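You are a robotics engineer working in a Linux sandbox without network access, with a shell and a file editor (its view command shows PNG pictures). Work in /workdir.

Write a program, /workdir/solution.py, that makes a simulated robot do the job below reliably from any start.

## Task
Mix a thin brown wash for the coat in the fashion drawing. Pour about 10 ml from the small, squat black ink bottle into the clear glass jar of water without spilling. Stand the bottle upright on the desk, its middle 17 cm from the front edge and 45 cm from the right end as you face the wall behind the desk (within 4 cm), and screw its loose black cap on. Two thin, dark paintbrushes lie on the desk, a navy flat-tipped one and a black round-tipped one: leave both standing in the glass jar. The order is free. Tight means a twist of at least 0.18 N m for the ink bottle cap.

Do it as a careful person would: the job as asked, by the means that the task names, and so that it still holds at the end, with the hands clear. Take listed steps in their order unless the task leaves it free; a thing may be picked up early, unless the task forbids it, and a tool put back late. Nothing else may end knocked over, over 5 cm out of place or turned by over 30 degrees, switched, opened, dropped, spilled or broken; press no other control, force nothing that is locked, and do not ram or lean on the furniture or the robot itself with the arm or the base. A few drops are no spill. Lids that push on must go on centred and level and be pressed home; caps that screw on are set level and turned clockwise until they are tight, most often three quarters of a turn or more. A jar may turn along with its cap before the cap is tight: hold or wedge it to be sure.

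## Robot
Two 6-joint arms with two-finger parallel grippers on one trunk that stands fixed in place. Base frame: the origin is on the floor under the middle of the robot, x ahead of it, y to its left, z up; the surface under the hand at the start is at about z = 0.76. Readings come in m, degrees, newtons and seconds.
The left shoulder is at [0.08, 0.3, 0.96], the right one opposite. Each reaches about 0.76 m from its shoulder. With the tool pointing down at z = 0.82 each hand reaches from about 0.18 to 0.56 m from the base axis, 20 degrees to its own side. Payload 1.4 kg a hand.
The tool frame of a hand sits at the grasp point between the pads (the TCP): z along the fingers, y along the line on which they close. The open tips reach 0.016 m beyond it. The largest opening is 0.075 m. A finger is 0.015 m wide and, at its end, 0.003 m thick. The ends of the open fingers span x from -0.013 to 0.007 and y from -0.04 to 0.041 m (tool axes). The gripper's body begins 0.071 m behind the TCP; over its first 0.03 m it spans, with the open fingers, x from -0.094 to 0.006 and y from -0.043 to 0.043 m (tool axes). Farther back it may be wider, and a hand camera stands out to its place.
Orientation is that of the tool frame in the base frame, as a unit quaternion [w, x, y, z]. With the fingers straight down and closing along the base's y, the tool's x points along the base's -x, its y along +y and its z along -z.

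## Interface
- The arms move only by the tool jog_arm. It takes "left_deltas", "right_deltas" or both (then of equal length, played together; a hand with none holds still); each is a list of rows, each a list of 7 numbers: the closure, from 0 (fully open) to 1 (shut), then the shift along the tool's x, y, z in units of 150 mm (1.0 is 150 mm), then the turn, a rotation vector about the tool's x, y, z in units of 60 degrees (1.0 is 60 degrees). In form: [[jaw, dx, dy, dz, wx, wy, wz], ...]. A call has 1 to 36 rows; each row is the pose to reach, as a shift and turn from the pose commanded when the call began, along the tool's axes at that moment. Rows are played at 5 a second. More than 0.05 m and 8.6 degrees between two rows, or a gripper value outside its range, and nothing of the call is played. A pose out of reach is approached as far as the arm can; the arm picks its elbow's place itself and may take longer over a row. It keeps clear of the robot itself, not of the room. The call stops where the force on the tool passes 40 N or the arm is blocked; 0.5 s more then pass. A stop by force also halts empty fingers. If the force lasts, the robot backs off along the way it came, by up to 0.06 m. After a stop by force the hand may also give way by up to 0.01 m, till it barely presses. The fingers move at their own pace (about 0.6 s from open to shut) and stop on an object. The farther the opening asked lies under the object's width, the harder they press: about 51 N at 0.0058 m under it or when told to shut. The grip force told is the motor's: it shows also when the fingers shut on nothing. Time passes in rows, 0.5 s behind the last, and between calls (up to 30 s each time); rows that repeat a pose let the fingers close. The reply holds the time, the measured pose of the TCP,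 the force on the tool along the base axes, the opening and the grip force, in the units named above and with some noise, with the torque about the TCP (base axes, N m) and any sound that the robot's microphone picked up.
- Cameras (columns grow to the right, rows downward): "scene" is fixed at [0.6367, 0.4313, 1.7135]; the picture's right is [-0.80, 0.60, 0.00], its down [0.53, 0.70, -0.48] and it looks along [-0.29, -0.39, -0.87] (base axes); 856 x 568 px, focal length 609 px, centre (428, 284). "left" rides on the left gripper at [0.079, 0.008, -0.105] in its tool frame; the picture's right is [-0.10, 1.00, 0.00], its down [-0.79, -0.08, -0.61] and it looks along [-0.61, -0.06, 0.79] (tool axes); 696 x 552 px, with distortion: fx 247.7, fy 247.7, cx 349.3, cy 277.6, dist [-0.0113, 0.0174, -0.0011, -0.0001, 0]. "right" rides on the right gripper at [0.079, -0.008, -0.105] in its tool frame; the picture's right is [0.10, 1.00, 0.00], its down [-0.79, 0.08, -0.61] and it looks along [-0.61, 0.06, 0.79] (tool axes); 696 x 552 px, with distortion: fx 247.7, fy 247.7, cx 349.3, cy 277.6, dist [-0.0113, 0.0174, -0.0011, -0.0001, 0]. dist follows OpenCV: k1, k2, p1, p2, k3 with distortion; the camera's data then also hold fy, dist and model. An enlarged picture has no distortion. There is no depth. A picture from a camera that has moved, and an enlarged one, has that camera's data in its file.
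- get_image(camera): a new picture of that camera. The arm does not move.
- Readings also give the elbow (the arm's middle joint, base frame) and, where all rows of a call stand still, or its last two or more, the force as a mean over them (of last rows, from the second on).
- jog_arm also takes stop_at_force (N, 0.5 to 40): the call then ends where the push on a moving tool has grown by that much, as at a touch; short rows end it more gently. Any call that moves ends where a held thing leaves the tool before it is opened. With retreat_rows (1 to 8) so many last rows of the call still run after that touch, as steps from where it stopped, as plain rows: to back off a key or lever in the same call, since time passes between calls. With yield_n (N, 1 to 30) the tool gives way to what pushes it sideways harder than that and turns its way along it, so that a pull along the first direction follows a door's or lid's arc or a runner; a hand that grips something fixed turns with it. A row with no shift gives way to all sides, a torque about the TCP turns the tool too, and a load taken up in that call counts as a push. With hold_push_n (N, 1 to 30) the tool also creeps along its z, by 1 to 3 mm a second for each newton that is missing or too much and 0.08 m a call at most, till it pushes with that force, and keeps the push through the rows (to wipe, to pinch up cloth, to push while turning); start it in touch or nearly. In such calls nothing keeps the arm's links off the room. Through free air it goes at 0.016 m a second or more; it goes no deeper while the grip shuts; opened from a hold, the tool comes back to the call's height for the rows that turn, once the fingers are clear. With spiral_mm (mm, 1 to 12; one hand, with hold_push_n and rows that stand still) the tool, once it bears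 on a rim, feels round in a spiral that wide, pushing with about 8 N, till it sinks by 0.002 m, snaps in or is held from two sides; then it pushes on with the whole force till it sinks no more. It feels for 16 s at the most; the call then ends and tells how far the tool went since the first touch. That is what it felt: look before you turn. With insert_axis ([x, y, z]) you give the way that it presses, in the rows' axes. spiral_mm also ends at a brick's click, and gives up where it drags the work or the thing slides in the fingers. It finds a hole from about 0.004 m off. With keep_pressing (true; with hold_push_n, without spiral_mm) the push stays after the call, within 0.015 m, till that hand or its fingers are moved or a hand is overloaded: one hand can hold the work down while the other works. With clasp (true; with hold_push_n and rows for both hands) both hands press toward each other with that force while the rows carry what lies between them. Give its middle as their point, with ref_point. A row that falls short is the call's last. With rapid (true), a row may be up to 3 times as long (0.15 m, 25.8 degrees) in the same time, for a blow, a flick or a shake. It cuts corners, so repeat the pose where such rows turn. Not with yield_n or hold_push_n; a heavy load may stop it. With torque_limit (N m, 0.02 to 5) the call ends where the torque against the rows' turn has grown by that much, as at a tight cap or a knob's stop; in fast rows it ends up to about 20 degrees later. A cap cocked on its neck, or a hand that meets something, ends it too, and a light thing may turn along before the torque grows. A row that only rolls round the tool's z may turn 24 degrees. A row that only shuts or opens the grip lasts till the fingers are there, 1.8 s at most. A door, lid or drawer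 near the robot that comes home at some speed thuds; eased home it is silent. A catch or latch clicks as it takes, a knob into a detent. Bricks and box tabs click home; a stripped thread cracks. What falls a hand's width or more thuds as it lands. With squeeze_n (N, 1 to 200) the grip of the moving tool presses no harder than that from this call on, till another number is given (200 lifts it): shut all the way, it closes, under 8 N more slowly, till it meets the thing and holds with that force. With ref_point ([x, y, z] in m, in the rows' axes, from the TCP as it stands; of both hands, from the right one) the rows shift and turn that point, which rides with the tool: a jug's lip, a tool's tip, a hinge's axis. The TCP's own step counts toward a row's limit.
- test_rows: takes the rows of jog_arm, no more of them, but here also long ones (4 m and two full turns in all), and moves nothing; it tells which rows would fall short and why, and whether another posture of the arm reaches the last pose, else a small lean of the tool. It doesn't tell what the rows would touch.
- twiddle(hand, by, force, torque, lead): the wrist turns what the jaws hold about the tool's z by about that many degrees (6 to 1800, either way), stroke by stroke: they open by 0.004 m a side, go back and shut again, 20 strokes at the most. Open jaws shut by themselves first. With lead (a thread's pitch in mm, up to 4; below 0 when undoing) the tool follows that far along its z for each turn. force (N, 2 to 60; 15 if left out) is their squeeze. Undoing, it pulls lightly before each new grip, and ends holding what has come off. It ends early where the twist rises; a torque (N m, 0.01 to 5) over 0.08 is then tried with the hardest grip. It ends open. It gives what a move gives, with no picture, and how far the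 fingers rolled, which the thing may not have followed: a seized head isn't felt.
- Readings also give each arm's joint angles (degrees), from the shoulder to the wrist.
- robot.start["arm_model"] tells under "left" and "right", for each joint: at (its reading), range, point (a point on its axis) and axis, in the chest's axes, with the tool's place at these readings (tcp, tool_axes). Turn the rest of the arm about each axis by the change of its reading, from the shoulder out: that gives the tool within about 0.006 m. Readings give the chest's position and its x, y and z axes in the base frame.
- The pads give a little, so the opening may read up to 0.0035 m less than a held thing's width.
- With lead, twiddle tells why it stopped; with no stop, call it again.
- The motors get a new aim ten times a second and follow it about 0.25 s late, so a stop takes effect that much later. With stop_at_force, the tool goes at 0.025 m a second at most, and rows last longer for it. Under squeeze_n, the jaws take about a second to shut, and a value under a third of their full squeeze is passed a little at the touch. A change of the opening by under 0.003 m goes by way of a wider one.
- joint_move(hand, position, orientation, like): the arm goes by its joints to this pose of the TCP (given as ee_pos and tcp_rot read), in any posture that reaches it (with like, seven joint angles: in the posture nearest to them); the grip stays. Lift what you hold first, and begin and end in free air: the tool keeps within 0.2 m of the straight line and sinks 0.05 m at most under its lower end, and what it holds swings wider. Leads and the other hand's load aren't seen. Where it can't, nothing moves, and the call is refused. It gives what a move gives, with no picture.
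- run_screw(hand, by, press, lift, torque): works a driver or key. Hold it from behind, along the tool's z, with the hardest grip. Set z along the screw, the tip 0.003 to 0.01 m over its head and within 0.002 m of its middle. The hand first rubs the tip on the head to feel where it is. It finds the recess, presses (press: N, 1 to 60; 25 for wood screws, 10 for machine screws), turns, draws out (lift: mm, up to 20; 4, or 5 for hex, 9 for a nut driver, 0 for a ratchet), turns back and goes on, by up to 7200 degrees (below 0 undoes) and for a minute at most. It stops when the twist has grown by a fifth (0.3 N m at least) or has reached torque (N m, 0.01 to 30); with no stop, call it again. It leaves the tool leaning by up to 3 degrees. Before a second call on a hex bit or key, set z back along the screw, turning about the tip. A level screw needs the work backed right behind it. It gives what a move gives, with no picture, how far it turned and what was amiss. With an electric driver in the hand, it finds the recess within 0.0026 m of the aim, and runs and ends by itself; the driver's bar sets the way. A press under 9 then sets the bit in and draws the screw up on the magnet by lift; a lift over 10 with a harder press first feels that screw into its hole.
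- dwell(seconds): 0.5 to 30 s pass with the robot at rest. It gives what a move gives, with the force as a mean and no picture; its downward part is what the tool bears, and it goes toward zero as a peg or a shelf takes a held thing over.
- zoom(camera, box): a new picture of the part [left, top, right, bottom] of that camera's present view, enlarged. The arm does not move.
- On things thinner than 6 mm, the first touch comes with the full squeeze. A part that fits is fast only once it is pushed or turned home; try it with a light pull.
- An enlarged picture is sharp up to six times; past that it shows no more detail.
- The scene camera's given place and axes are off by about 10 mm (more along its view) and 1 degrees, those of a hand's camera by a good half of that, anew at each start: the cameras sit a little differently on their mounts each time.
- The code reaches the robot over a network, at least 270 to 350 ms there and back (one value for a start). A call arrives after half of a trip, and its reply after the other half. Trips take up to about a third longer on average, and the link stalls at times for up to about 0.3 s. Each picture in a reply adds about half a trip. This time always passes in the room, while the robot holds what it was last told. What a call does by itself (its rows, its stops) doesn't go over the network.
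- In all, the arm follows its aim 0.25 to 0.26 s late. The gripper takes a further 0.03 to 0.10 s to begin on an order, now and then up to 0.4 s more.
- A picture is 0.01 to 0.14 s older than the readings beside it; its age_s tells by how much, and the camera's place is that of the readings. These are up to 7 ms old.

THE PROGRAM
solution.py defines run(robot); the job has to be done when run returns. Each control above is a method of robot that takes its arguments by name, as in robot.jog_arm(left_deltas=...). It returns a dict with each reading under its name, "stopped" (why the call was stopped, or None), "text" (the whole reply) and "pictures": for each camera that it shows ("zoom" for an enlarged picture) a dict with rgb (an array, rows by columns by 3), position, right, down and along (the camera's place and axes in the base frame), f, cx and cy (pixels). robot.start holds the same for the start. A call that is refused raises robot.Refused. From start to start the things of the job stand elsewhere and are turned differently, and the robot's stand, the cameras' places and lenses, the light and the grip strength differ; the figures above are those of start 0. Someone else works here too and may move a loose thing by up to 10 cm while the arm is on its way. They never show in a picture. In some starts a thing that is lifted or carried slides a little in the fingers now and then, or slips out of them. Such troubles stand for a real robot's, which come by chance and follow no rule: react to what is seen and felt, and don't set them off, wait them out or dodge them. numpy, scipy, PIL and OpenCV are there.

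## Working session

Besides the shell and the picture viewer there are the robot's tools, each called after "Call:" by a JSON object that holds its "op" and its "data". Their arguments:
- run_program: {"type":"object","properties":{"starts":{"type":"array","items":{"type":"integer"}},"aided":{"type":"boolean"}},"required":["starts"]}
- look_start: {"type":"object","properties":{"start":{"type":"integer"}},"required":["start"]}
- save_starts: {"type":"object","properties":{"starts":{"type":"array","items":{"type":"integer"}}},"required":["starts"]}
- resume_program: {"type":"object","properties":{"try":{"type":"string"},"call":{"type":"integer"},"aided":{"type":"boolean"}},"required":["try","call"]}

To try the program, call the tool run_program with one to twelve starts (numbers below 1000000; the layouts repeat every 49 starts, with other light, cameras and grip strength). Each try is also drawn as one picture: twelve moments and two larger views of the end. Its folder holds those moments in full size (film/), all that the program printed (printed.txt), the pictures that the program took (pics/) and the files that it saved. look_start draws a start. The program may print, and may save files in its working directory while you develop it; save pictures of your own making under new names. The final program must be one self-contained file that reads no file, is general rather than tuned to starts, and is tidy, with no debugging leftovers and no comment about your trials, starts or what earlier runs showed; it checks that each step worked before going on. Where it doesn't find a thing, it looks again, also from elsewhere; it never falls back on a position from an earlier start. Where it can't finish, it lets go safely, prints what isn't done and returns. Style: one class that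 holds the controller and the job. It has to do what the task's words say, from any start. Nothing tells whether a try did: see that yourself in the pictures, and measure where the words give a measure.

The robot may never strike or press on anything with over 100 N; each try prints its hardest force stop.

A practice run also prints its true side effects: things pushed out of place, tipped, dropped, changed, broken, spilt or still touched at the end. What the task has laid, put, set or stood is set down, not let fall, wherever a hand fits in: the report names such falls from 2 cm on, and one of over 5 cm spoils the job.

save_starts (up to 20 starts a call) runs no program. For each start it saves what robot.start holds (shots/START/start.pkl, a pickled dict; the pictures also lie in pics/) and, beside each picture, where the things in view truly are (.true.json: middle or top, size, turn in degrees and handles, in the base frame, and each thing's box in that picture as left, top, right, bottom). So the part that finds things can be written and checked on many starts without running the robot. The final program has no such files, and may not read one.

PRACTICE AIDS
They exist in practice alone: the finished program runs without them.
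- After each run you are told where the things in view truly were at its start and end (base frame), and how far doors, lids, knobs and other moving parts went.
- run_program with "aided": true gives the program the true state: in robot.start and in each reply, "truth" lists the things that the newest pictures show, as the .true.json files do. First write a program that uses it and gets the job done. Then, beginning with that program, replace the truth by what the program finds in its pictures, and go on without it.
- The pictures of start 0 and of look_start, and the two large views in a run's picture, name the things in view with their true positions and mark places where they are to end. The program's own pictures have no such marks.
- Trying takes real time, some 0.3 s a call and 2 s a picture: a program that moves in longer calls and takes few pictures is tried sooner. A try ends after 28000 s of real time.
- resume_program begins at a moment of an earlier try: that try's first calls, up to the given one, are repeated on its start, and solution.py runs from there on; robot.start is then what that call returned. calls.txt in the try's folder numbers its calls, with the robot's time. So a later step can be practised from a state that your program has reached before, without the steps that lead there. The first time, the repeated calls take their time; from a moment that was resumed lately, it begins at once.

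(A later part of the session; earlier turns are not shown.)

Call:
{"op": "run_program", "data": {"starts": [178,193,159,188,166,192,165], "aided": true}}

```text
start 178: the program ran to its end; ended at 730 s after 319 calls; force stops 0; side effects: none; picture: runs/034_start178/film.png
truly, at the start (base frame, m): ink bottle middle [0.443, -0.389, 0.784], turned -134.0 degrees; jar of clean water middle [0.474, -0.076, 0.814], turned 148.0 degrees; front right of the desk top [0.38, -0.35, 0.76], turned -90.0 degrees; navy flat brush middle [0.319, 0.02, 0.763], turned -90.0 degrees; black round brush middle [0.48, 0.22, 0.763], turned 90.0 degrees; green sketching pencil middle [0.555, -0.314, 0.764], turned 7.0 degrees; blunt red pencil middle [0.587, -0.325, 0.764], turned 6.0 degrees; cap of the burnt sienna tube middle [0.593, 0.419, 0.772], turned -90.0 degrees; eraser middle [0.55, -0.5, 0.766], turned -70.0 degrees; coat study middle [0.695, 0.188, 0.76], its own corners [[0.548, 0.295, 0.76], [0.545, 0.085, 0.76], [0.842, 0.081, 0.76], [0.845, 0.291, 0.76]], 100% lying open; green paint palette middle [0.705, 0.402, 0.762], turned -91.0 degrees; hair dryer middle [0.735, -0.421, 0.787], turned -91.0 degrees; cap of the olive green tube middle [0.563, 0.589, 0.775], turned -101.0 degrees; tube of olive green paint middle [0.616, 0.579, 0.768], turned -101.0 degrees; long yellow brush middle [0.656, -0.056, 0.765], turned 132.0 degrees; charcoal pencil middle [0.678, -0.082, 0.764], turned -37.0 degrees
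truly, at the end (base frame, m): ink bottle middle [0.421, -0.206, 0.784], turned 136.0 degrees; jar of clean water middle [0.474, -0.076, 0.814], turned 148.0 degrees; front right of the desk top [0.38, -0.35, 0.76], turned -90.0 degrees; navy flat brush middle [0.486, -0.088, 0.85], turned 46.0 degrees; black round brush middle [0.476, -0.095, 0.839], turned 0.0 degrees; cap of the olive green tube middle [0.563, 0.589, 0.775], turned -101.0 degrees; eraser middle [0.55, -0.5, 0.766], turned -70.0 degrees; tube of olive green paint middle [0.616, 0.579, 0.768], turned -101.0 degrees; cap of the burnt sienna tube middle [0.593, 0.419, 0.772], turned -90.0 degrees
truly, parts that move: warm lamp head turns from -35 (shut) to 35 (open) degrees: -0 at the start, -0 to -0 on the way, -0 at the end
 0 [-2.8, 0.0, -0.5] M [0.01, -0.02, -0.01] z 26.2
[237 535s] close right bottle  sup 0.94 [-0.2 -0.  -0.8] [ 0. -0. -0.] at [ 0.42  -0.206  0.759] tilt 0.0 ([0.421, -0.206, 0.784], 136.0, 0)
DUMP stand_brush237 after call 237 t 535.3
[237 535s] > stand_brush black brush
[237 535s] > pick left black brush
[239 543s] jar 1 [ 1.1  1.4 -0. ]
[244 551s] close left black brush  sup 0.79 [-0.   0.9 -0.4] [ 0.1 -0.   0. ] at [0.4   0.218 0.762] tilt 90.0 ([0.48, 0.22, 0.763], 90.0, 90)
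[257 570s] UNSETTLED left 2.4 [-0.7 -0.7 -2.1] q [-9.1 65.  49.6 61.6  0.9 -8.2] lead [-0.3 -0.3  0.  -0.1 -0.  -0.2] F [7.1, -0.7, -1.4] time_s: 569.8
[258 571s] press 2.5 [1.8, -0.5, 0.5] M [-0.07, 0.02, -0.06] z 16.0
[259 573s] press 0 [-0.3, 0.0, -0.7] M [-0.01, 0.0, 0.0] z 16.0
[260 576s] shut left 0.0029 33.8 tip z -0.1
[260 576s] hold left black brush 0.0029 33.8 lean 0 F [2.9, -0.7, -0.2]
[263 585s] swivel [None] None best 0.81 at -1.5 open 0.0029 believed [ 0.473 -0.085  0.967] tilt 7 ([0.474, -0.085, 0.969], 0.0, 7)
[263 585s] > observe right
[268 600s] swivel [None, 'right'] -1.25 best 1.77 at -1.5 open 0.0029 believed [ 0.473 -0.085  0.967] tilt 7 ([0.474, -0.086, 0.969], 0.0, 7)
[269 600s] jar 1 [ 1.2  1.5 -0. ]
[271 605s] > let_go left
[274 618s] > observe right
[277 627s] > observe right
[282 644s] standing black brush True tilt 18
DUMP stand_brush282 after call 282 t 644.3
[282 644s] > stand_brush navy brush
[282 644s] > pick right navy brush
[283 644s] jar 1 [-1.2  2.5  0. ]
[287 657s] close right navy brush  sup 0.78 [ 0.   0.5 -0.1] [-0.2 -0.  -0. ] at [0.416 0.02  0.762] tilt 90.0 ([0.319, 0.02, 0.763], -90.0, 90)
[297 672s] press 2.5 [1.9, 3.6, -0.1] M [-0.02, 0.03, -0.05] z 16.5
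[298 674s] press 0 [-1.1, -0.8, -0.3] M [0.02, 0.06, 0.05] z 16.5
[299 677s] shut right 0.003 33.4 tip z 0.6
[299 677s] hold right navy brush 0.003 33.4 lean 0 F [-1.9, -1.2, -0.2]
[303 690s] swivel [None] 2.5 best 0.63 at 2.0 open 0.003 believed [ 0.49  -0.094  0.985] tilt 16 ([0.489, -0.092, 0.982], 44.0, 16)
[304 690s] jar 1 [-1.   2.7 -0. ]
[308 699s] > let_go right
[310 704s] > observe right
[313 712s] > observe right
[318 728s] standing navy brush True tilt 34
[318 728s] > check_bottle
DUMP stand_bottle319 after call 319 t 728.1
[319 728s] > stand_bottle
The job is done.
[319 728s] END {'ink poured', 'cap tight', 'bottle in its place', 'cap on', 'black brush in the jar', 'navy brush in the jar', 'cap screwed down', 'desk surveyed', 'bottle seen in its place'} [0.169 0.443 0.759]

start 193: the program ran to its end; ended at 1117 s after 481 calls; force stops 0; side effects: none; picture: runs/034_start193/film.png
truly, at the start (base frame, m): ink bottle middle [0.53, -0.301, 0.784], turned -92.0 degrees; jar of clean water middle [0.467, -0.056, 0.814], turned 10.0 degrees; front right of the desk top [0.43, -0.3, 0.76], turned -90.0 degrees; navy flat brush middle [0.369, 0.07, 0.763], turned -90.0 degrees; black round brush middle [0.53, 0.27, 0.763], turned 90.0 degrees; cap of the burnt sienna tube middle [0.643, 0.469, 0.772], turned -90.0 degrees; eraser middle [0.6, -0.45, 0.766], turned -70.0 degrees; coat study middle [0.745, 0.238, 0.76], its own corners [[0.598, 0.345, 0.76], [0.595, 0.135, 0.76], [0.892, 0.131, 0.76], [0.895, 0.341, 0.76]], 100% lying open; green paint palette middle [0.755, 0.452, 0.762], turned -91.0 degrees; cap of the olive green tube middle [0.613, 0.639, 0.775], turned -101.0 degrees; ink bottle cap middle [0.714, 0.042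, 0.766], turned -90.0 degrees; tube of olive green paint middle [0.666, 0.629, 0.768], turned -101.0 degrees; navy fine liner middle [0.706, 0.01, 0.765], turned -48.0 degrees; green sketching pencil middle [0.605, -0.264, 0.764], turned 7.0 degrees
truly, at the end (base frame, m): ink bottle middle [0.468, -0.147, 0.784], turned -41.0 degrees; jar of clean water middle [0.467, -0.056, 0.814], turned 10.0 degrees; front right of the desk top [0.43, -0.3, 0.76], turned -90.0 degrees; navy flat brush middle [0.467, -0.038, 0.851], turned 98.0 degrees; black round brush middle [0.463, -0.071, 0.837], turned -1.0 degrees; cap of the olive green tube middle [0.613, 0.639, 0.775], turned -101.0 degrees; cap of the burnt umber tube middle [0.603, 0.765, 0.775], turned -94.0 degrees
truly, parts that move: warm lamp head turns from -35 (shut) to 35 (open) degrees: -0 at the start, -0 to -0 on the way, -0 at the end; hair dryer's key slides from 0 (shut) to 2 (open) mm: -0 at the start, -0 to -0 on the way, -0 at the end; warm lamp post turns from -50 (shut) to 50 (open) degrees: 0 at the start, 0 to 0 on the way, 0 at the end
-0.1, -0.8, 5.0] M [-0.07, -0.03, -0.03] z -1.6
[404 943s] press 0.5 [1.2, -0.7, 0.4] M [-0.03, 0.03, 0.01] z -1.1
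[404 943s] > let_go right
[406 946s] press 0 [-4.1, -1.0, 1.1] M [0.03, -0.08, 0.02] z 27.3
[408 949s] close right bottle  sup 0.97 [-0.4 -0.  -0.2] [0. 0. 0.] at [ 0.469 -0.144  0.759] tilt 0.0 ([0.468, -0.147, 0.784], -41.0, 0)
DUMP stand_brush408 after call 408 t 948.8
[408 949s] > stand_brush black brush
[408 949s] > pick left black brush
[410 957s] jar 1 [-0.   1.2 -0. ]
[414 964s] close left black brush  sup 0.76 [-0.  -0.5  0.4] [ 0.1 -0.   0. ] at [0.452 0.273 0.762] tilt 90.0 ([0.53, 0.27, 0.763], 90.0, 90)
[426 981s] UNSETTLED left 5.5 [5.1 0.2 0.1] q [-2.4 69.4 40.8 58.7  1.3 -4.7] lead [ 0.1 -0.6  0.4 -0.1 -0.3  0.2] F [11.5, -0.8, -0.7] time_s: 981.2
[427 983s] press 2.5 [9.5, -0.8, 2.4] M [0.01, 0.03, 0.05] z 16.6
[428 984s] press 0 [-1.5, 0.5, 0.6] M [0.05, -0.05, 0.01] z 16.4
[429 987s] shut left 0.0029 31.3 tip z 0.7
[429 987s] hold left black brush 0.0029 31.3 lean 8 F [0.1, 0.1, 0.3]
[433 1000s] swivel [None] -0.75 best 0.99 at -0.5 open 0.0029 believed [ 0.468 -0.061  0.968] tilt 7 ([0.467, -0.063, 0.967], 0.0, 7)
[434 1000s] jar 1 [-0.1  1.2 -0. ]
[437 1007s] > let_go left
[440 1020s] > observe right
[443 1027s] > observe right
[448 1041s] standing black brush True tilt 21
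DUMP stand_brush448 after call 448 t 1041.4
[448 1041s] > stand_brush navy brush
[448 1041s] > pick right navy brush
[449 1041s] jar 1 [-1.7  4.4 -0. ]
[454 1058s] close right navy brush  sup 0.81 [ 0.   0.7 -1.1] [-0.  0. -0.] at [0.469 0.073 0.762] tilt 90.0 ([0.369, 0.07, 0.763], -90.0, 90)
[461 1070s] press 2.5 [0.0, -1.4, 1.4] M [0.05, 0.02, 0.02] z 18.2
[462 1071s] press 0 [0.4, -0.4, -0.1] M [-0.03, 0.03, 0.0] z 18.3
[463 1074s] shut right 0.0032 31.3 tip z 3.2
[463 1074s] hold right navy brush 0.0032 31.3 lean 20 F [0.4, 0.4, 0.5]
[467 1087s] swivel [None] -0.25 best 0.99 at 0.0 open 0.0032 believed [ 0.463 -0.042  0.983] tilt 8 ([0.463, -0.044, 0.983], 106.0, 7)
[468 1087s] jar 1 [-1.6  4.5  0. ]
[470 1093s] > let_go right
[472 1098s] > observe right
[475 1102s] > observe right
[480 1115s] standing navy brush True tilt 33
[480 1115s] > check_bottle
DUMP stand_bottle481 after call 481 t 1114.9
[481 1115s] > stand_bottle
The job is done.
[481 1115s] END {'cap on', 'bottle in its place', 'navy brush in the jar', 'desk surveyed', 'bottle seen in its place', 'ink poured', 'black brush in the jar', 'cap screwed down', 'cap tight'} [0.169 0.45  0.759]

start 159: the program ran to its end; ended at 703 s after 315 calls; force stops 1, the hardest at 40 N; side effects: none; picture: runs/034_start159/film.png
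truly, at the start (base frame, m): ink bottle middle [0.473, -0.342, 0.784], turned -17.0 degrees; jar of clean water middle [0.472, -0.056, 0.814], turned 67.0 degrees; front right of the desk top [0.38, -0.3, 0.76], turned -90.0 degrees; navy flat brush middle [0.319, 0.07, 0.763], turned -90.0 degrees; black round brush middle [0.48, 0.27, 0.763], turned 90.0 degrees; green sketching pencil middle [0.555, -0.264, 0.764], turned 7.0 degrees; blunt red pencil middle [0.587, -0.275, 0.764], turned 6.0 degrees; eraser middle [0.55, -0.45, 0.766], turned -70.0 degrees; cap of the burnt sienna tube middle [0.593, 0.469, 0.772], turned -90.0 degrees; hair dryer middle [0.735, -0.371, 0.787], turned -91.0 degrees; coat study middle [0.695, 0.238, 0.76], its own corners [[0.548, 0.345, 0.76], [0.545, 0.135, 0.76], [0.842, 0.131, 0.76], [0.845, 0.341, 0.76]], 100% lying open; green paint palette middle [0.705, 0.452, 0.762], turned -91.0 degrees; ink bottle cap middle [0.664, 0.042, 0.766], turned -90.0 degrees; cap of the olive green tube middle [0.563, 0.639, 0.775], turned -101.0 degrees; long yellow brush middle [0.656, -0.006, 0.765], turned 132.0 degrees; charcoal pencil middle [0.678, -0.032, 0.764], turned -37.0 degrees
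truly, at the end (base frame, m): ink bottle middle [0.417, -0.151, 0.784], turned 0.0 degrees; jar of clean water middle [0.472, -0.056, 0.814], turned 67.0 degrees; front right of the desk top [0.38, -0.3, 0.76], turned -90.0 degrees; navy flat brush middle [0.48, -0.04, 0.85], turned 119.0 degrees; black round brush middle [0.471, -0.076, 0.84], turned 0.0 degrees; eraser middle [0.55, -0.45, 0.766], turned -70.0 degrees; tube of olive green paint middle [0.616, 0.629, 0.768], turned -101.0 degrees; cap of the burnt sienna tube middle [0.593, 0.469, 0.772], turned -90.0 degrees
truly, parts that move: warm lamp head turns from -35 (shut) to 35 (open) degrees: -0 at the start, -0 to -0 on the way, -0 at the end
.1 -0.2] [ 0. -0. -0.] at [ 0.422 -0.148  0.759] tilt 0.0 ([0.417, -0.151, 0.784], 0.0, 0)
DUMP stand_brush236 after call 236 t 521.0
[236 521s] > stand_brush black brush
[236 521s] > pick left black brush
[238 529s] jar 1 [ 0.7  0.5 -0. ]
[242 535s] close left black brush  sup 0.82 [-0.  -0.2 -0.1] [ 0.1 -0.   0. ] at [0.405 0.271 0.762] tilt 90.0 ([0.48, 0.27, 0.763], 90.0, 90)
[258 555s] UNSETTLED left 2.0 [-1.3  0.5  1.4] q [-2.7 63.1 54.1 54.7  0.7 -3.1] lead [ 0.6  0.6  0.3 -0.2 -0.9  0.2] F [9.0, -0.7, 1.5] time_s: 555.2
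[259 557s] press 2.5 [-1.3, -0.4, 2.7] M [-0.03, 0.01, -0.02] z 16.3
[260 558s] press 0 [-1.6, 1.1, -0.5] M [0.03, -0.02, -0.02] z 16.9
[261 561s] shut left 0.0025 30.6 tip z 2.1
[261 561s] hold left black brush 0.0025 30.6 lean 10 F [3.8, -0.4, -0.6]
[264 571s] swivel [None] 0.0 best 0.70 at 0.5 open 0.0025 believed [ 0.473 -0.067  0.975] tilt 6 ([0.468, -0.069, 0.977], 0.0, 6)
[265 571s] jar 1 [ 0.7  0.5 -0. ]
[270 580s] > let_go left
[273 592s] > observe right
[276 602s] > observe right
[281 618s] standing black brush True tilt 21
DUMP stand_brush281 after call 281 t 618.4
[281 618s] > stand_brush navy brush
[281 618s] > pick right navy brush
[282 618s] jar 1 [-1.7  0.   0. ]
[286 634s] close right navy brush  sup 0.84 [-0.  -0.8 -2.1] [-0.2 -0.  -0. ] at [0.424 0.071 0.762] tilt 90.0 ([0.319, 0.07, 0.763], -90.0, 90)
[292 644s] press 2.5 [0.9, 1.2, 2.7] M [0.01, 0.04, -0.02] z 15.7
[293 645s] press 0 [0.0, -0.5, 0.1] M [0.01, -0.06, -0.07] z 15.9
[294 648s] shut right 0.0036 30.8 tip z 0.0
[294 648s] hold right navy brush 0.0036 30.8 lean 0 F [0.7, 1.9, 1.0]
[298 662s] swivel [None] -9.25 best 0.94 at -11.0 open 0.0036 believed [ 0.483 -0.047  0.985] tilt 8 ([0.478, -0.047, 0.986], 106.0, 8)
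[300 664s] swivel [None] 3.75 best 0.71 at 2.0 open 0.0036 believed [ 0.475 -0.042  0.985] tilt 7 ([0.465, -0.045, 0.987], 106.0, 13)
[302 666s] swivel [None] 1.75 best 0.82 at 1.0 open 0.0036 believed [ 0.475 -0.043  0.986] tilt 7 ([0.467, -0.045, 0.987], 106.0, 10)
[303 666s] jar 1 [-1.7  0.   0. ]
[304 671s] > let_go right
[306 677s] > observe right
[309 685s] > observe right
[314 702s] standing navy brush True tilt 33
[314 702s] > check_bottle
DUMP stand_bottle315 after call 315 t 702.0
[315 702s] > stand_bottle
The job is done.
[315 702s] END {'cap tight', 'desk surveyed', 'black brush in the jar', 'cap screwed down', 'navy brush in the jar', 'cap on', 'ink poured', 'bottle seen in its place', 'bottle in its place'} [0.17  0.45  0.759]

start 188: the program ran to its end; ended at 943 s after 434 calls; force stops 1, the hardest at 40 N; side effects: none; picture: runs/034_start188/film.png
truly, at the start (base frame, m): ink bottle middle [0.725, -0.223, 0.784], turned 160.0 degrees; jar of clean water middle [0.484, -0.067, 0.814], turned 17.0 degrees; front right of the desk top [0.693, -0.297, 0.76], turned -45.0 degrees; navy flat brush middle [0.389, -0.078, 0.763], turned -45.0 degrees; black round brush middle [0.361, 0.177, 0.763], turned 135.0 degrees; cap of the burnt sienna tube middle [0.3, 0.398, 0.772], turned -45.0 degrees; coat study middle [0.535, 0.306, 0.76], its own corners [[0.356, 0.278, 0.76], [0.502, 0.127, 0.76], [0.715, 0.334, 0.76], [0.569, 0.485, 0.76]], 100% lying open; green paint palette middle [0.391, 0.465, 0.762], turned -46.0 degrees; rinse cup middle [0.583, 0.418, 0.807], turned -45.0 degrees; tube of burnt sienna paint middle [0.586, 0.489, 0.776], turned -73.0 degrees; paint spatula middle [0.497, 0.516, 0.772], turned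 13.0 degrees; ink bottle cap middle [0.652, 0.146, 0.766], turned -45.0 degrees; tube of olive green paint middle [0.203, 0.527, 0.768], turned -56.0 degrees; navy fine liner middle [0.669, 0.117, 0.765], turned -3.0 degrees; wide red brush middle [0.737, 0.364, 0.765], turned 47.0 degrees; long yellow brush middle [0.68, 0.106, 0.765], turned 177.0 degrees
truly, at the end (base frame, m): ink bottle middle [0.61, -0.163, 0.784], turned -85.0 degrees; jar of clean water middle [0.484, -0.067, 0.814], turned 17.0 degrees; front right of the desk top [0.693, -0.297, 0.76], turned -45.0 degrees; navy flat brush middle [0.484, -0.041, 0.859], turned 6.0 degrees; tube of olive green paint middle [0.203, 0.527, 0.768], turned -56.0 degrees; tube of yellow ochre paint middle [0.171, 0.6, 0.768], turned -43.0 degrees; cap of the yellow ochre tube middle [0.134, 0.561, 0.775], turned -43.0 degrees; tube of burnt umber paint middle [0.103, 0.614, 0.768], turned -49.0 degrees; cap of the burnt sienna tube middle [0.3, 0.398, 0.772], turned -45.0 degrees; green paint palette middle [0.391, 0.465, 0.762], turned -46.0 degrees; cap of the burnt umber tube middle [0.063, 0.579, 0.775], turned -49.0 degrees; tube of titanium white paint middle [0.072, 0.676, 0.768], turned -46.0 degrees; paint rag middle [0.163, 0.797, 0.768], its own corners [[0.062, 0.781, 0.763], [0.158, 0.709, 0.763], [0.263, 0.804, 0.766], [0.154, 0.899, 0.764]], 89% lying open; tube of lemon yellow paint middle [0.011, 0.71, 0.768], turned -30.0 degrees; paint spatula middle [0.497, 0.516, 0.772], turned 13.0 degrees; water mister middle [0.414, 0.909, 0.872], turned -45.0 degrees
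truly, parts that move: warm lamp head turns from -35 (shut) to 35 (open) degrees: -0 at the start, -0 to -0 on the way, -0 at the end; daylight lamp head turns from -35 (shut) to 35 (open) degrees: -0 at the start, -0 to -0 on the way, -0 at the end
 -1.3 -52. ] lead [ 0.3 -0.4  0.4 -0.2 -0.   0.3] F [3.7, -1.5, -0.8] time_s: 771.9
[361 773s] press 2.5 [5.2, -2.2, -1.0] M [-0.01, 0.04, 0.09] z 16.0
[362 775s] press 0 [0.5, -1.3, -1.2] M [-0.01, -0.05, 0.02] z 15.9
[363 778s] shut left 0.0028 35.6 tip z -0.2
[363 778s] hold left black brush 0.0028 35.6 lean 1 F [-0.7, -0.9, 0.7]
[367 791s] swivel [None] -5.5 best 0.98 at -7.5 open 0.0028 believed [ 0.492 -0.076  0.968] tilt 7 ([0.494, -0.071, 0.98], 105.0, 7)
[369 794s] swivel [None] 4.25 best 0.79 at 2.0 open 0.0028 believed [ 0.493 -0.072  0.963] tilt 7 ([0.492, -0.063, 0.975], 119.0, 12)
[371 801s] swivel [None] 1.25 best 0.82 at -0.5 open 0.0028 believed [ 0.48  -0.085  0.968] tilt 7 ([0.481, -0.08, 0.98], 135.0, 8)
[372 801s] jar 1 [ 0. -0. -0.]
[375 808s] > let_go left
[378 820s] > observe right
[381 827s] > observe right
[386 839s] standing black brush True tilt 24
DUMP stand_brush386 after call 386 t 838.8
[386 839s] > stand_brush navy brush
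[386 839s] > pick left navy brush
[387 839s] jar 1 [-2.1  1.9  0. ]
[390 852s] close left navy brush  sup 0.81 [-0.  -0.1 -0.6] [-0. -0.  0.] at [ 0.458 -0.014  0.762] tilt 90.0 ([0.389, -0.078, 0.763], -45.0, 90)
[398 862s] UNSETTLED left 2.0 [-0.2 -1.8  0.9] q [-62.3  66.7  45.3  63.8  -0.9  75.2] lead [ 0.3 -1.  -0.   0.4 -0.1  0.2] F [1.9, -4.2, -1.1] time_s: 862.5
[406 871s] press 2.5 [5.2, -7.6, 1.3] M [-0.06, 0.04, 0.03] z 16.1
[407 873s] press 0 [4.3, -6.9, 0.4] M [0.05, 0.05, 0.03] z 18.3
[408 876s] shut left 0.0031 36.5 tip z 0.1
[408 876s] hold left navy brush 0.0031 36.5 lean 1 F [-2.1, 4.2, -0.4]
[412 888s] swivel [None] 3.5 best 0.66 at 5.0 open 0.0031 believed [ 0.491 -0.082  0.987] tilt 7 ([0.494, -0.074, 0.987], 2.0, 7)
[414 893s] swivel [None] None best 1.00 at -5.5 open 0.0031 believed [ 0.498 -0.069  0.987] tilt 7 ([0.499, -0.067, 0.987], 18.0, 7)
[414 893s] > observe right
[419 907s] swivel [None, 'right'] -2.75 best 1.82 at -1.5 open 0.0031 believed [ 0.498 -0.069  0.987] tilt 7 ([0.499, -0.067, 0.987], 18.0, 7)
[420 907s] jar 1 [-2.3  1.8  0. ]
[422 912s] > let_go left
[425 924s] > observe right
[428 931s] > observe right
[433 942s] standing navy brush True tilt 19
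[433 942s] > check_bottle
DUMP stand_bottle434 after call 434 t 941.7
[434 942s] > stand_bottle
The job is done.
[434 942s] END {'black brush in the jar', 'bottle seen in its place', 'cap on', 'cap screwed down', 'navy brush in the jar', 'cap tight', 'bottle in its place', 'ink poured', 'desk surveyed'} [0.168 0.45  0.76 ]

start 166: the program ran to its end; ended at 757 s after 326 calls; force stops 0; side effects: something was spilt; picture: runs/034_start166/film.png
truly, at the start (base frame, m): ink bottle middle [0.54, -0.293, 0.784], turned -159.0 degrees; jar of clean water middle [0.469, -0.045, 0.814], turned -150.0 degrees; front right of the desk top [0.43, -0.3, 0.76], turned -90.0 degrees; navy flat brush middle [0.369, 0.07, 0.763], turned -90.0 degrees; black round brush middle [0.53, 0.27, 0.763], turned 90.0 degrees; cap of the burnt sienna tube middle [0.643, 0.469, 0.772], turned -90.0 degrees; eraser middle [0.6, -0.45, 0.766], turned -70.0 degrees; coat study middle [0.745, 0.238, 0.76], its own corners [[0.598, 0.345, 0.76], [0.595, 0.135, 0.76], [0.892, 0.131, 0.76], [0.895, 0.341, 0.76]], 100% lying open; green paint palette middle [0.755, 0.452, 0.762], turned -91.0 degrees; cap of the olive green tube middle [0.613, 0.639, 0.775], turned -101.0 degrees; green sketching pencil middle [0.605, -0.264, 0.764], turned 7.0 degrees; ink bottle cap middle [0.714, 0.042, 0.766], turned -90.0 degrees; tube of olive green paint middle [0.666, 0.629, 0.768], turned -101.0 degrees; navy fine liner middle [0.706, 0.01, 0.765], turned -48.0 degrees; blunt red pencil middle [0.637, -0.275, 0.764], turned 6.0 degrees
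truly, at the end (base frame, m): ink bottle middle [0.467, -0.149, 0.784], turned 56.0 degrees; jar of clean water middle [0.496, -0.03, 0.814], turned -121.0 degrees; front right of the desk top [0.43, -0.3, 0.76], turned -90.0 degrees; navy flat brush middle [0.487, -0.046, 0.85], turned -25.0 degrees; black round brush middle [0.494, -0.045, 0.836], turned 1.0 degrees; eraser middle [0.6, -0.45, 0.766], turned -70.0 degrees
truly, parts that move: warm lamp head turns from -35 (shut) to 35 (open) degrees: -0 at the start, -0 to -0 on the way, -0 at the end; hair dryer's key slides from 0 (shut) to 2 (open) mm: -0 at the start, -0 to -0 on the way, -0 at the end
4] M [-0.02, 0.01, 0.03] z 23.8
[249 563s] close right bottle  sup 0.92 [ 0.2 -0.3  0.1] [ 0.  0. -0.] at [ 0.465 -0.156  0.759] tilt 0.0 ([0.467, -0.149, 0.784], 56.0, 0)
DUMP stand_brush249 after call 249 t 562.9
[249 563s] > stand_brush black brush
[249 563s] > pick left black brush
[251 571s] jar 1 [-0.1  0.1 -0. ]
[256 579s] close left black brush  sup 0.81 [-0.  -0.1 -0.4] [ 0.1 -0.  -0. ] at [0.453 0.264 0.762] tilt 90.0 ([0.53, 0.27, 0.763], 90.0, 90)
[264 591s] press 2.5 [-5.9, 1.5, 0.2] M [-0.01, -0.05, -0.03] z 17.2
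[265 593s] press 0 [-10.1, 1.5, 0.6] M [-0.05, -0.05, -0.01] z 17.0
[266 596s] shut left 0.0025 34.5 tip z 3.1
[266 596s] hold left black brush 0.0025 34.5 lean 19 F [1.6, 0.1, 0.2]
[269 605s] swivel [None] None best 0.50 at 0.5 open 0.0025 believed [ 0.496 -0.057  0.963] tilt 15 ([0.497, -0.05, 0.963], 0.0, 15)
[269 605s] > observe right
[274 618s] swivel [None, 'right'] -0.5 best 1.49 at 0.0 open 0.0025 believed [ 0.496 -0.057  0.963] tilt 15 ([0.496, -0.051, 0.963], 0.0, 15)
[275 618s] jar 1 [-0.2  0.1 -0. ]
[277 624s] > let_go left
[280 636s] > observe right
[283 645s] > observe right
[288 662s] standing black brush True tilt 26
DUMP stand_brush288 after call 288 t 661.8
[288 662s] > stand_brush navy brush
[288 662s] > pick left navy brush
[289 662s] jar 1 [-2.1  0.2  0. ]
[292 672s] close left navy brush  sup 0.83 [-0.  -0.5  0.1] [-0.2 -0.   0. ] at [0.467 0.063 0.762] tilt 90.0 ([0.369, 0.07, 0.763], -90.0, 90)
[297 681s] press 2.5 [-1.5, 1.4, 2.6] M [-0.01, -0.02, 0.03] z 15.9
[298 683s] press 0 [-0.3, -0.2, 0.0] M [0.02, 0.05, 0.0] z 16.1
[299 686s] shut left 0.0028 34.3 tip z 0.2
[299 686s] hold left navy brush 0.0028 34.3 lean 10 F [-0.3, -0.1, -0.1]
[303 699s] swivel [None] None best 0.50 at -1.5 open 0.0028 believed [ 0.485 -0.044  0.99 ] tilt 7 ([0.487, -0.036, 0.987], -14.0, 7)
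[303 699s] > observe right
[308 713s] swivel [None, 'right'] -0.75 best 1.49 at -1.0 open 0.0028 believed [ 0.485 -0.044  0.99 ] tilt 7 ([0.487, -0.036, 0.987], -14.0, 7)
[309 713s] jar 1 [-2.2  0.2  0. ]
[314 722s] > let_go left
[317 733s] > observe right
[320 742s] > observe right
[325 755s] standing navy brush True tilt 31
[325 755s] > check_bottle
DUMP stand_bottle326 after call 326 t 755.0
[326 755s] > stand_bottle
The job is done.
[326 755s] END {'cap on', 'cap screwed down', 'black brush in the jar', 'bottle in its place', 'ink poured', 'bottle seen in its place', 'cap tight', 'desk surveyed', 'navy brush in the jar'} [0.169 0.449 0.759]

start 192: the program ran to its end; ended at 902 s after 419 calls; force stops 0; side effects: none; picture: runs/034_start192/film.png
truly, at the start (base frame, m): ink bottle middle [0.421, -0.394, 0.784], turned -161.0 degrees; jar of clean water middle [0.333, -0.102, 0.814], turned -31.0 degrees; front right of the desk top [0.33, -0.35, 0.76], turned -90.0 degrees; navy flat brush middle [0.269, 0.02, 0.763], turned -90.0 degrees; black round brush middle [0.43, 0.22, 0.763], turned 90.0 degrees; green sketching pencil middle [0.505, -0.314, 0.764], turned 7.0 degrees; blunt red pencil middle [0.537, -0.325, 0.764], turned 6.0 degrees; cap of the burnt sienna tube middle [0.543, 0.419, 0.772], turned -90.0 degrees; eraser middle [0.5, -0.5, 0.766], turned -70.0 degrees; coat study middle [0.645, 0.188, 0.76], its own corners [[0.498, 0.295, 0.76], [0.495, 0.085, 0.76], [0.792, 0.081, 0.76], [0.795, 0.291, 0.76]], 100% lying open; green paint palette middle [0.655, 0.402, 0.762], turned -91.0 degrees; hair dryer middle [0.685, -0.421, 0.787], turned -91.0 degrees; cap of the olive green tube middle [0.513, 0.589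, 0.775], turned -101.0 degrees; long yellow brush middle [0.606, -0.056, 0.765], turned 132.0 degrees; charcoal pencil middle [0.628, -0.082, 0.764], turned -37.0 degrees; tube of olive green paint middle [0.566, 0.579, 0.768], turned -101.0 degrees
truly, at the end (base frame, m): ink bottle middle [0.37, -0.2, 0.784], turned 179.0 degrees; jar of clean water middle [0.333, -0.102, 0.814], turned -31.0 degrees; front right of the desk top [0.33, -0.35, 0.76], turned -90.0 degrees; navy flat brush middle [0.342, -0.117, 0.85], turned 30.0 degrees; black round brush middle [0.333, -0.12, 0.839], turned 14.0 degrees; eraser middle [0.5, -0.5, 0.766], turned -70.0 degrees; tube of olive green paint middle [0.566, 0.579, 0.768], turned -101.0 degrees; tube of burnt umber paint middle [0.557, 0.711, 0.768], turned -94.0 degrees; cap of the burnt sienna tube middle [0.543, 0.419, 0.772], turned -90.0 degrees; tube of yellow ochre paint middle [0.595, 0.654, 0.768], turned -88.0 degrees; tube of titanium white paint middle [0.579, 0.777, 0.768], turned -91.0 degrees; green sketching pencil middle [0.505, -0.314, 0.764], turned 7.0 degrees
truly, parts that move: warm lamp head turns from -35 (shut) to 35 (open) degrees: -0 at the start, -0 to -0 on the way, -0 at the end; hair dryer's key slides from 0 (shut) to 2 (open) mm: -0 at the start, -0 to -0 on the way, -0 at the end
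4, 0.2]
[338 708s] swivel [None] None best 0.01 at 1.5 open 0.0023 believed [ 0.331 -0.107  0.964] tilt 8 ([0.331, -0.111, 0.964], 15.0, 8)
[338 708s] > observe right
[343 723s] swivel [None, 'right'] -1.5 best 0.92 at -1.0 open 0.0023 believed [ 0.331 -0.107  0.964] tilt 8 ([0.331, -0.111, 0.964], 15.0, 8)
[344 723s] jar 1 [-0.2  0.3 -0. ]
[346 728s] > let_go left
[349 741s] > observe right
[352 748s] > observe right
[357 763s] standing black brush True tilt 23
DUMP stand_brush357 after call 357 t 763.4
[357 763s] > stand_brush navy brush
[357 763s] > carry navy brush
[357 763s] > pick left navy brush
[358 763s] jar 1 [ 0.2 -0.5  0. ]
[361 778s] close left navy brush  sup 0.89 [ 0.  -0.3 -0.4] [-0.1  0.  -0. ] at [0.366 0.023 0.762] tilt 90.0 ([0.269, 0.02, 0.763], -90.0, 90)
[370 791s] press 2.5 [-1.3, 0.6, 0.6] M [-0.05, -0.03, 0.02] z 17.6
[371 793s] press 0 [0.0, -0.2, -0.5] M [0.02, -0.05, -0.01] z 16.1
[372 796s] shut left 0.0038 37.3 tip z 0.0
[372 796s] hold left navy brush 0.0038 37.3 lean 0 F [0.0, -0.9, 0.7]
[373 798s] > put left
[378 810s] press 4 [-0.1, -0.4, 7.3] M [-0.02, 0.03, -0.04] z 0.7
[379 812s] press 0.5 [3.4, 0.5, -1.0] M [-0.07, 0.05, -0.07] z 2.1
[379 812s] > let_go left
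[381 815s] press 0 [-0.1, -0.8, -0.6] M [0.01, -0.05, 0.02] z 16.1
[383 817s] close left navy brush  sup 0.92 [ 0.  -0.1 -0.4] [-0.3  0.  -0. ] at [0.43  0.262 0.762] tilt 90.0 ([0.43, 0.355, 0.763], 180.0, 90)
[383 817s] > pick left navy brush
[384 817s] jar 1 [ 0.2 -0.5  0. ]
[388 831s] close left navy brush  sup 0.82 [-0.  -0.4  0.2] [-0.3 -0.  -0. ] at [0.429 0.262 0.762] tilt 90.0 ([0.43, 0.355, 0.763], 180.0, 90)
[398 845s] press 2.5 [-0.3, -0.6, 0.9] M [0.0, -0.03, -0.02] z 16.6
[399 847s] press 0 [-0.2, 0.1, 0.1] M [0.05, -0.03, -0.01] z 15.8
[400 850s] shut left 0.0031 36.6 tip z 0.3
[400 850s] hold left navy brush 0.0031 36.6 lean 1 F [-2.4, -1.1, -0.4]
[404 864s] swivel [None] 0.5 best 0.61 at 2.0 open 0.0031 believed [ 0.339 -0.107  0.986] tilt 7 ([0.338, -0.11, 0.983], 14.0, 7)
[405 864s] jar 1 [ 0.2 -0.5  0. ]
[407 870s] > let_go left
[410 882s] > observe right
[413 888s] > observe right
[418 901s] standing navy brush True tilt 33
[418 901s] > check_bottle
DUMP stand_bottle419 after call 419 t 900.8
[419 901s] > stand_bottle
The job is done.
[419 901s] END {'cap tight', 'cap screwed down', 'bottle in its place', 'black brush in the jar', 'desk surveyed', 'navy brush in the jar', 'ink poured', 'bottle seen in its place', 'cap on'} [0.171 0.451 0.759]

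start 165: the program ran to its end; ended at 756 s after 340 calls; force stops 0; side effects: none; picture: runs/034_start165/film.png
truly, at the start (base frame, m): ink bottle middle [0.486, -0.209, 0.784], turned -173.0 degrees; jar of clean water middle [0.457, -0.015, 0.814], turned -94.0 degrees; front right of the desk top [0.38, -0.25, 0.76], turned -90.0 degrees; navy flat brush middle [0.319, 0.12, 0.763], turned -90.0 degrees; black round brush middle [0.48, 0.32, 0.763], turned 90.0 degrees; eraser middle [0.55, -0.4, 0.766], turned -70.0 degrees; green sketching pencil middle [0.555, -0.214, 0.764], turned 7.0 degrees; blunt red pencil middle [0.587, -0.225, 0.764], turned 6.0 degrees; cap of the burnt sienna tube middle [0.593, 0.519, 0.772], turned -90.0 degrees; hair dryer middle [0.735, -0.321, 0.787], turned -91.0 degrees; coat study middle [0.695, 0.288, 0.76], its own corners [[0.548, 0.395, 0.76], [0.545, 0.185, 0.76], [0.842, 0.181, 0.76], [0.845, 0.391, 0.76]], 100% lying open; ink bottle cap middle [0.664, 0.092, 0.766], turned -90.0 degrees; hair dryer's key middle [0.749, -0.366, 0.804], slid to -0.0 (shut 0.0, open 0.002); navy fine liner middle [0.656, 0.06, 0.765], turned -48.0 degrees; long yellow brush middle [0.656, 0.044, 0.765], turned 132.0 degrees; green paint palette middle [0.705, 0.502, 0.762], turned -91.0 degrees
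truly, at the end (base frame, m): ink bottle middle [0.418, -0.099, 0.784], turned 171.0 degrees; jar of clean water middle [0.457, -0.015, 0.814], turned -94.0 degrees; front right of the desk top [0.38, -0.25, 0.76], turned -90.0 degrees; navy flat brush middle [0.471, -0.003, 0.85], turned 101.0 degrees; black round brush middle [0.46, -0.031, 0.838], turned -29.0 degrees; eraser middle [0.55, -0.4, 0.766], turned -70.0 degrees; cap of the burnt sienna tube middle [0.593, 0.519, 0.772], turned -90.0 degrees; tube of olive green paint middle [0.616, 0.679, 0.768], turned -101.0 degrees
truly, parts that move: hair dryer's key slides from 0 (shut) to 2 (open) mm: -0 at the start, -0 to -0 on the way, -0 at the end; warm lamp head turns from -35 (shut) to 35 (open) degrees: -0 at the start, -0 to -0 on the way, -0 at the end; warm lamp switch slides from 0 (shut) to 3 (open) mm: -0 at the start, -0 to -0 on the way, -0 at the end
 0.0] z 23.0
[247 541s] close right bottle  sup 0.40 [ 1.4  0.2 -1.6] [-0.  0. -0.] at [ 0.415 -0.096  0.759] tilt 0.0 ([0.418, -0.099, 0.784], 171.0, 0)
DUMP stand_brush247 after call 247 t 541.1
[247 541s] > stand_brush black brush
[247 541s] > pick left black brush
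[249 550s] jar 1 [-0.2  1.1 -0. ]
[253 556s] close left black brush  sup 0.82 [-0.  -0.4 -0.7] [-0.2 -0.  -0. ] at [0.399 0.32  0.762] tilt 90.0 ([0.48, 0.32, 0.763], 90.0, 90)
[261 568s] UNSETTLED left 2.5 [ 1.6 -0.1  1.9] q [ 2.6 63.7 52.3 57.2  1.1  2.4] lead [ 0.1  0.3  0.6 -0.4  0.   0.1] F [6.1, -1.4, -0.6] time_s: 568.5
[269 578s] UNSETTLED left 1.5 [-0.  -0.8 -1.2] q [ 2.6 63.2 53.4 55.8  0.9  2.3] lead [ 0.1  0.5  0.5 -0.3 -0.1 -0.1] F [-0.9, 1.0, 1.5] time_s: 577.7
[270 579s] press 2.5 [-5.8, -0.2, 2.6] M [0.01, 0.03, -0.02] z 16.7
[271 581s] press 0 [3.3, -0.3, 1.4] M [-0.03, -0.05, 0.02] z 17.2
[272 584s] shut left 0.0022 32.9 tip z 1.4
[272 584s] hold left black brush 0.0022 32.9 lean 10 F [1.4, -0.5, 0.8]
[275 594s] > observe right
[280 609s] swivel ['right'] -2.0 best 0.95 at -2.0 open 0.0022 believed [ 0.456 -0.023  0.967] tilt 7 ([0.458, -0.024, 0.967], -14.0, 7)
[281 609s] > observe right
[286 623s] jar 1 [-0.   2.2 -0. ]
[291 631s] > let_go left
[294 642s] > observe right
[297 652s] > observe right
[302 667s] standing black brush True tilt 19
DUMP stand_brush302 after call 302 t 667.4
[302 667s] > stand_brush navy brush
[302 667s] > pick right navy brush
[303 667s] jar 1 [ 1.5 -1.7 -0. ]
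[309 686s] close right navy brush  sup 0.87 [ 0.   0.5 -0.8] [-0.  0.  0.] at [0.416 0.12  0.762] tilt 90.0 ([0.319, 0.12, 0.763], -90.0, 90)
[320 701s] press 2.5 [-0.5, -0.9, 0.3] M [0.0, -0.08, 0.0] z 15.7
[321 703s] press 0 [-1.8, -3.3, 0.2] M [0.07, 0.02, -0.02] z 15.7
[322 706s] shut right 0.0033 33.4 tip z -0.0
[322 706s] hold right navy brush 0.0033 33.4 lean 0 F [-1.7, -1.2, 0.5]
[326 719s] swivel [None] 0.5 best 0.83 at 0.5 open 0.0033 believed [ 0.462 -0.007  0.988] tilt 7 ([0.464, -0.007, 0.987], 91.0, 7)
[327 719s] jar 1 [ 1.6 -1.7 -0. ]
[329 725s] > let_go right
[331 730s] > observe right
[334 736s] > observe right
[339 754s] standing navy brush True tilt 32
[339 754s] > check_bottle
DUMP stand_bottle340 after call 340 t 754.2
[340 754s] > stand_bottle
The job is done.
[340 754s] END {'cap on', 'bottle seen in its place', 'cap tight', 'black brush in the jar', 'bottle in its place', 'navy brush in the jar', 'desk surveyed', 'ink poured', 'cap screwed down'} [0.169 0.453 0.759]
```

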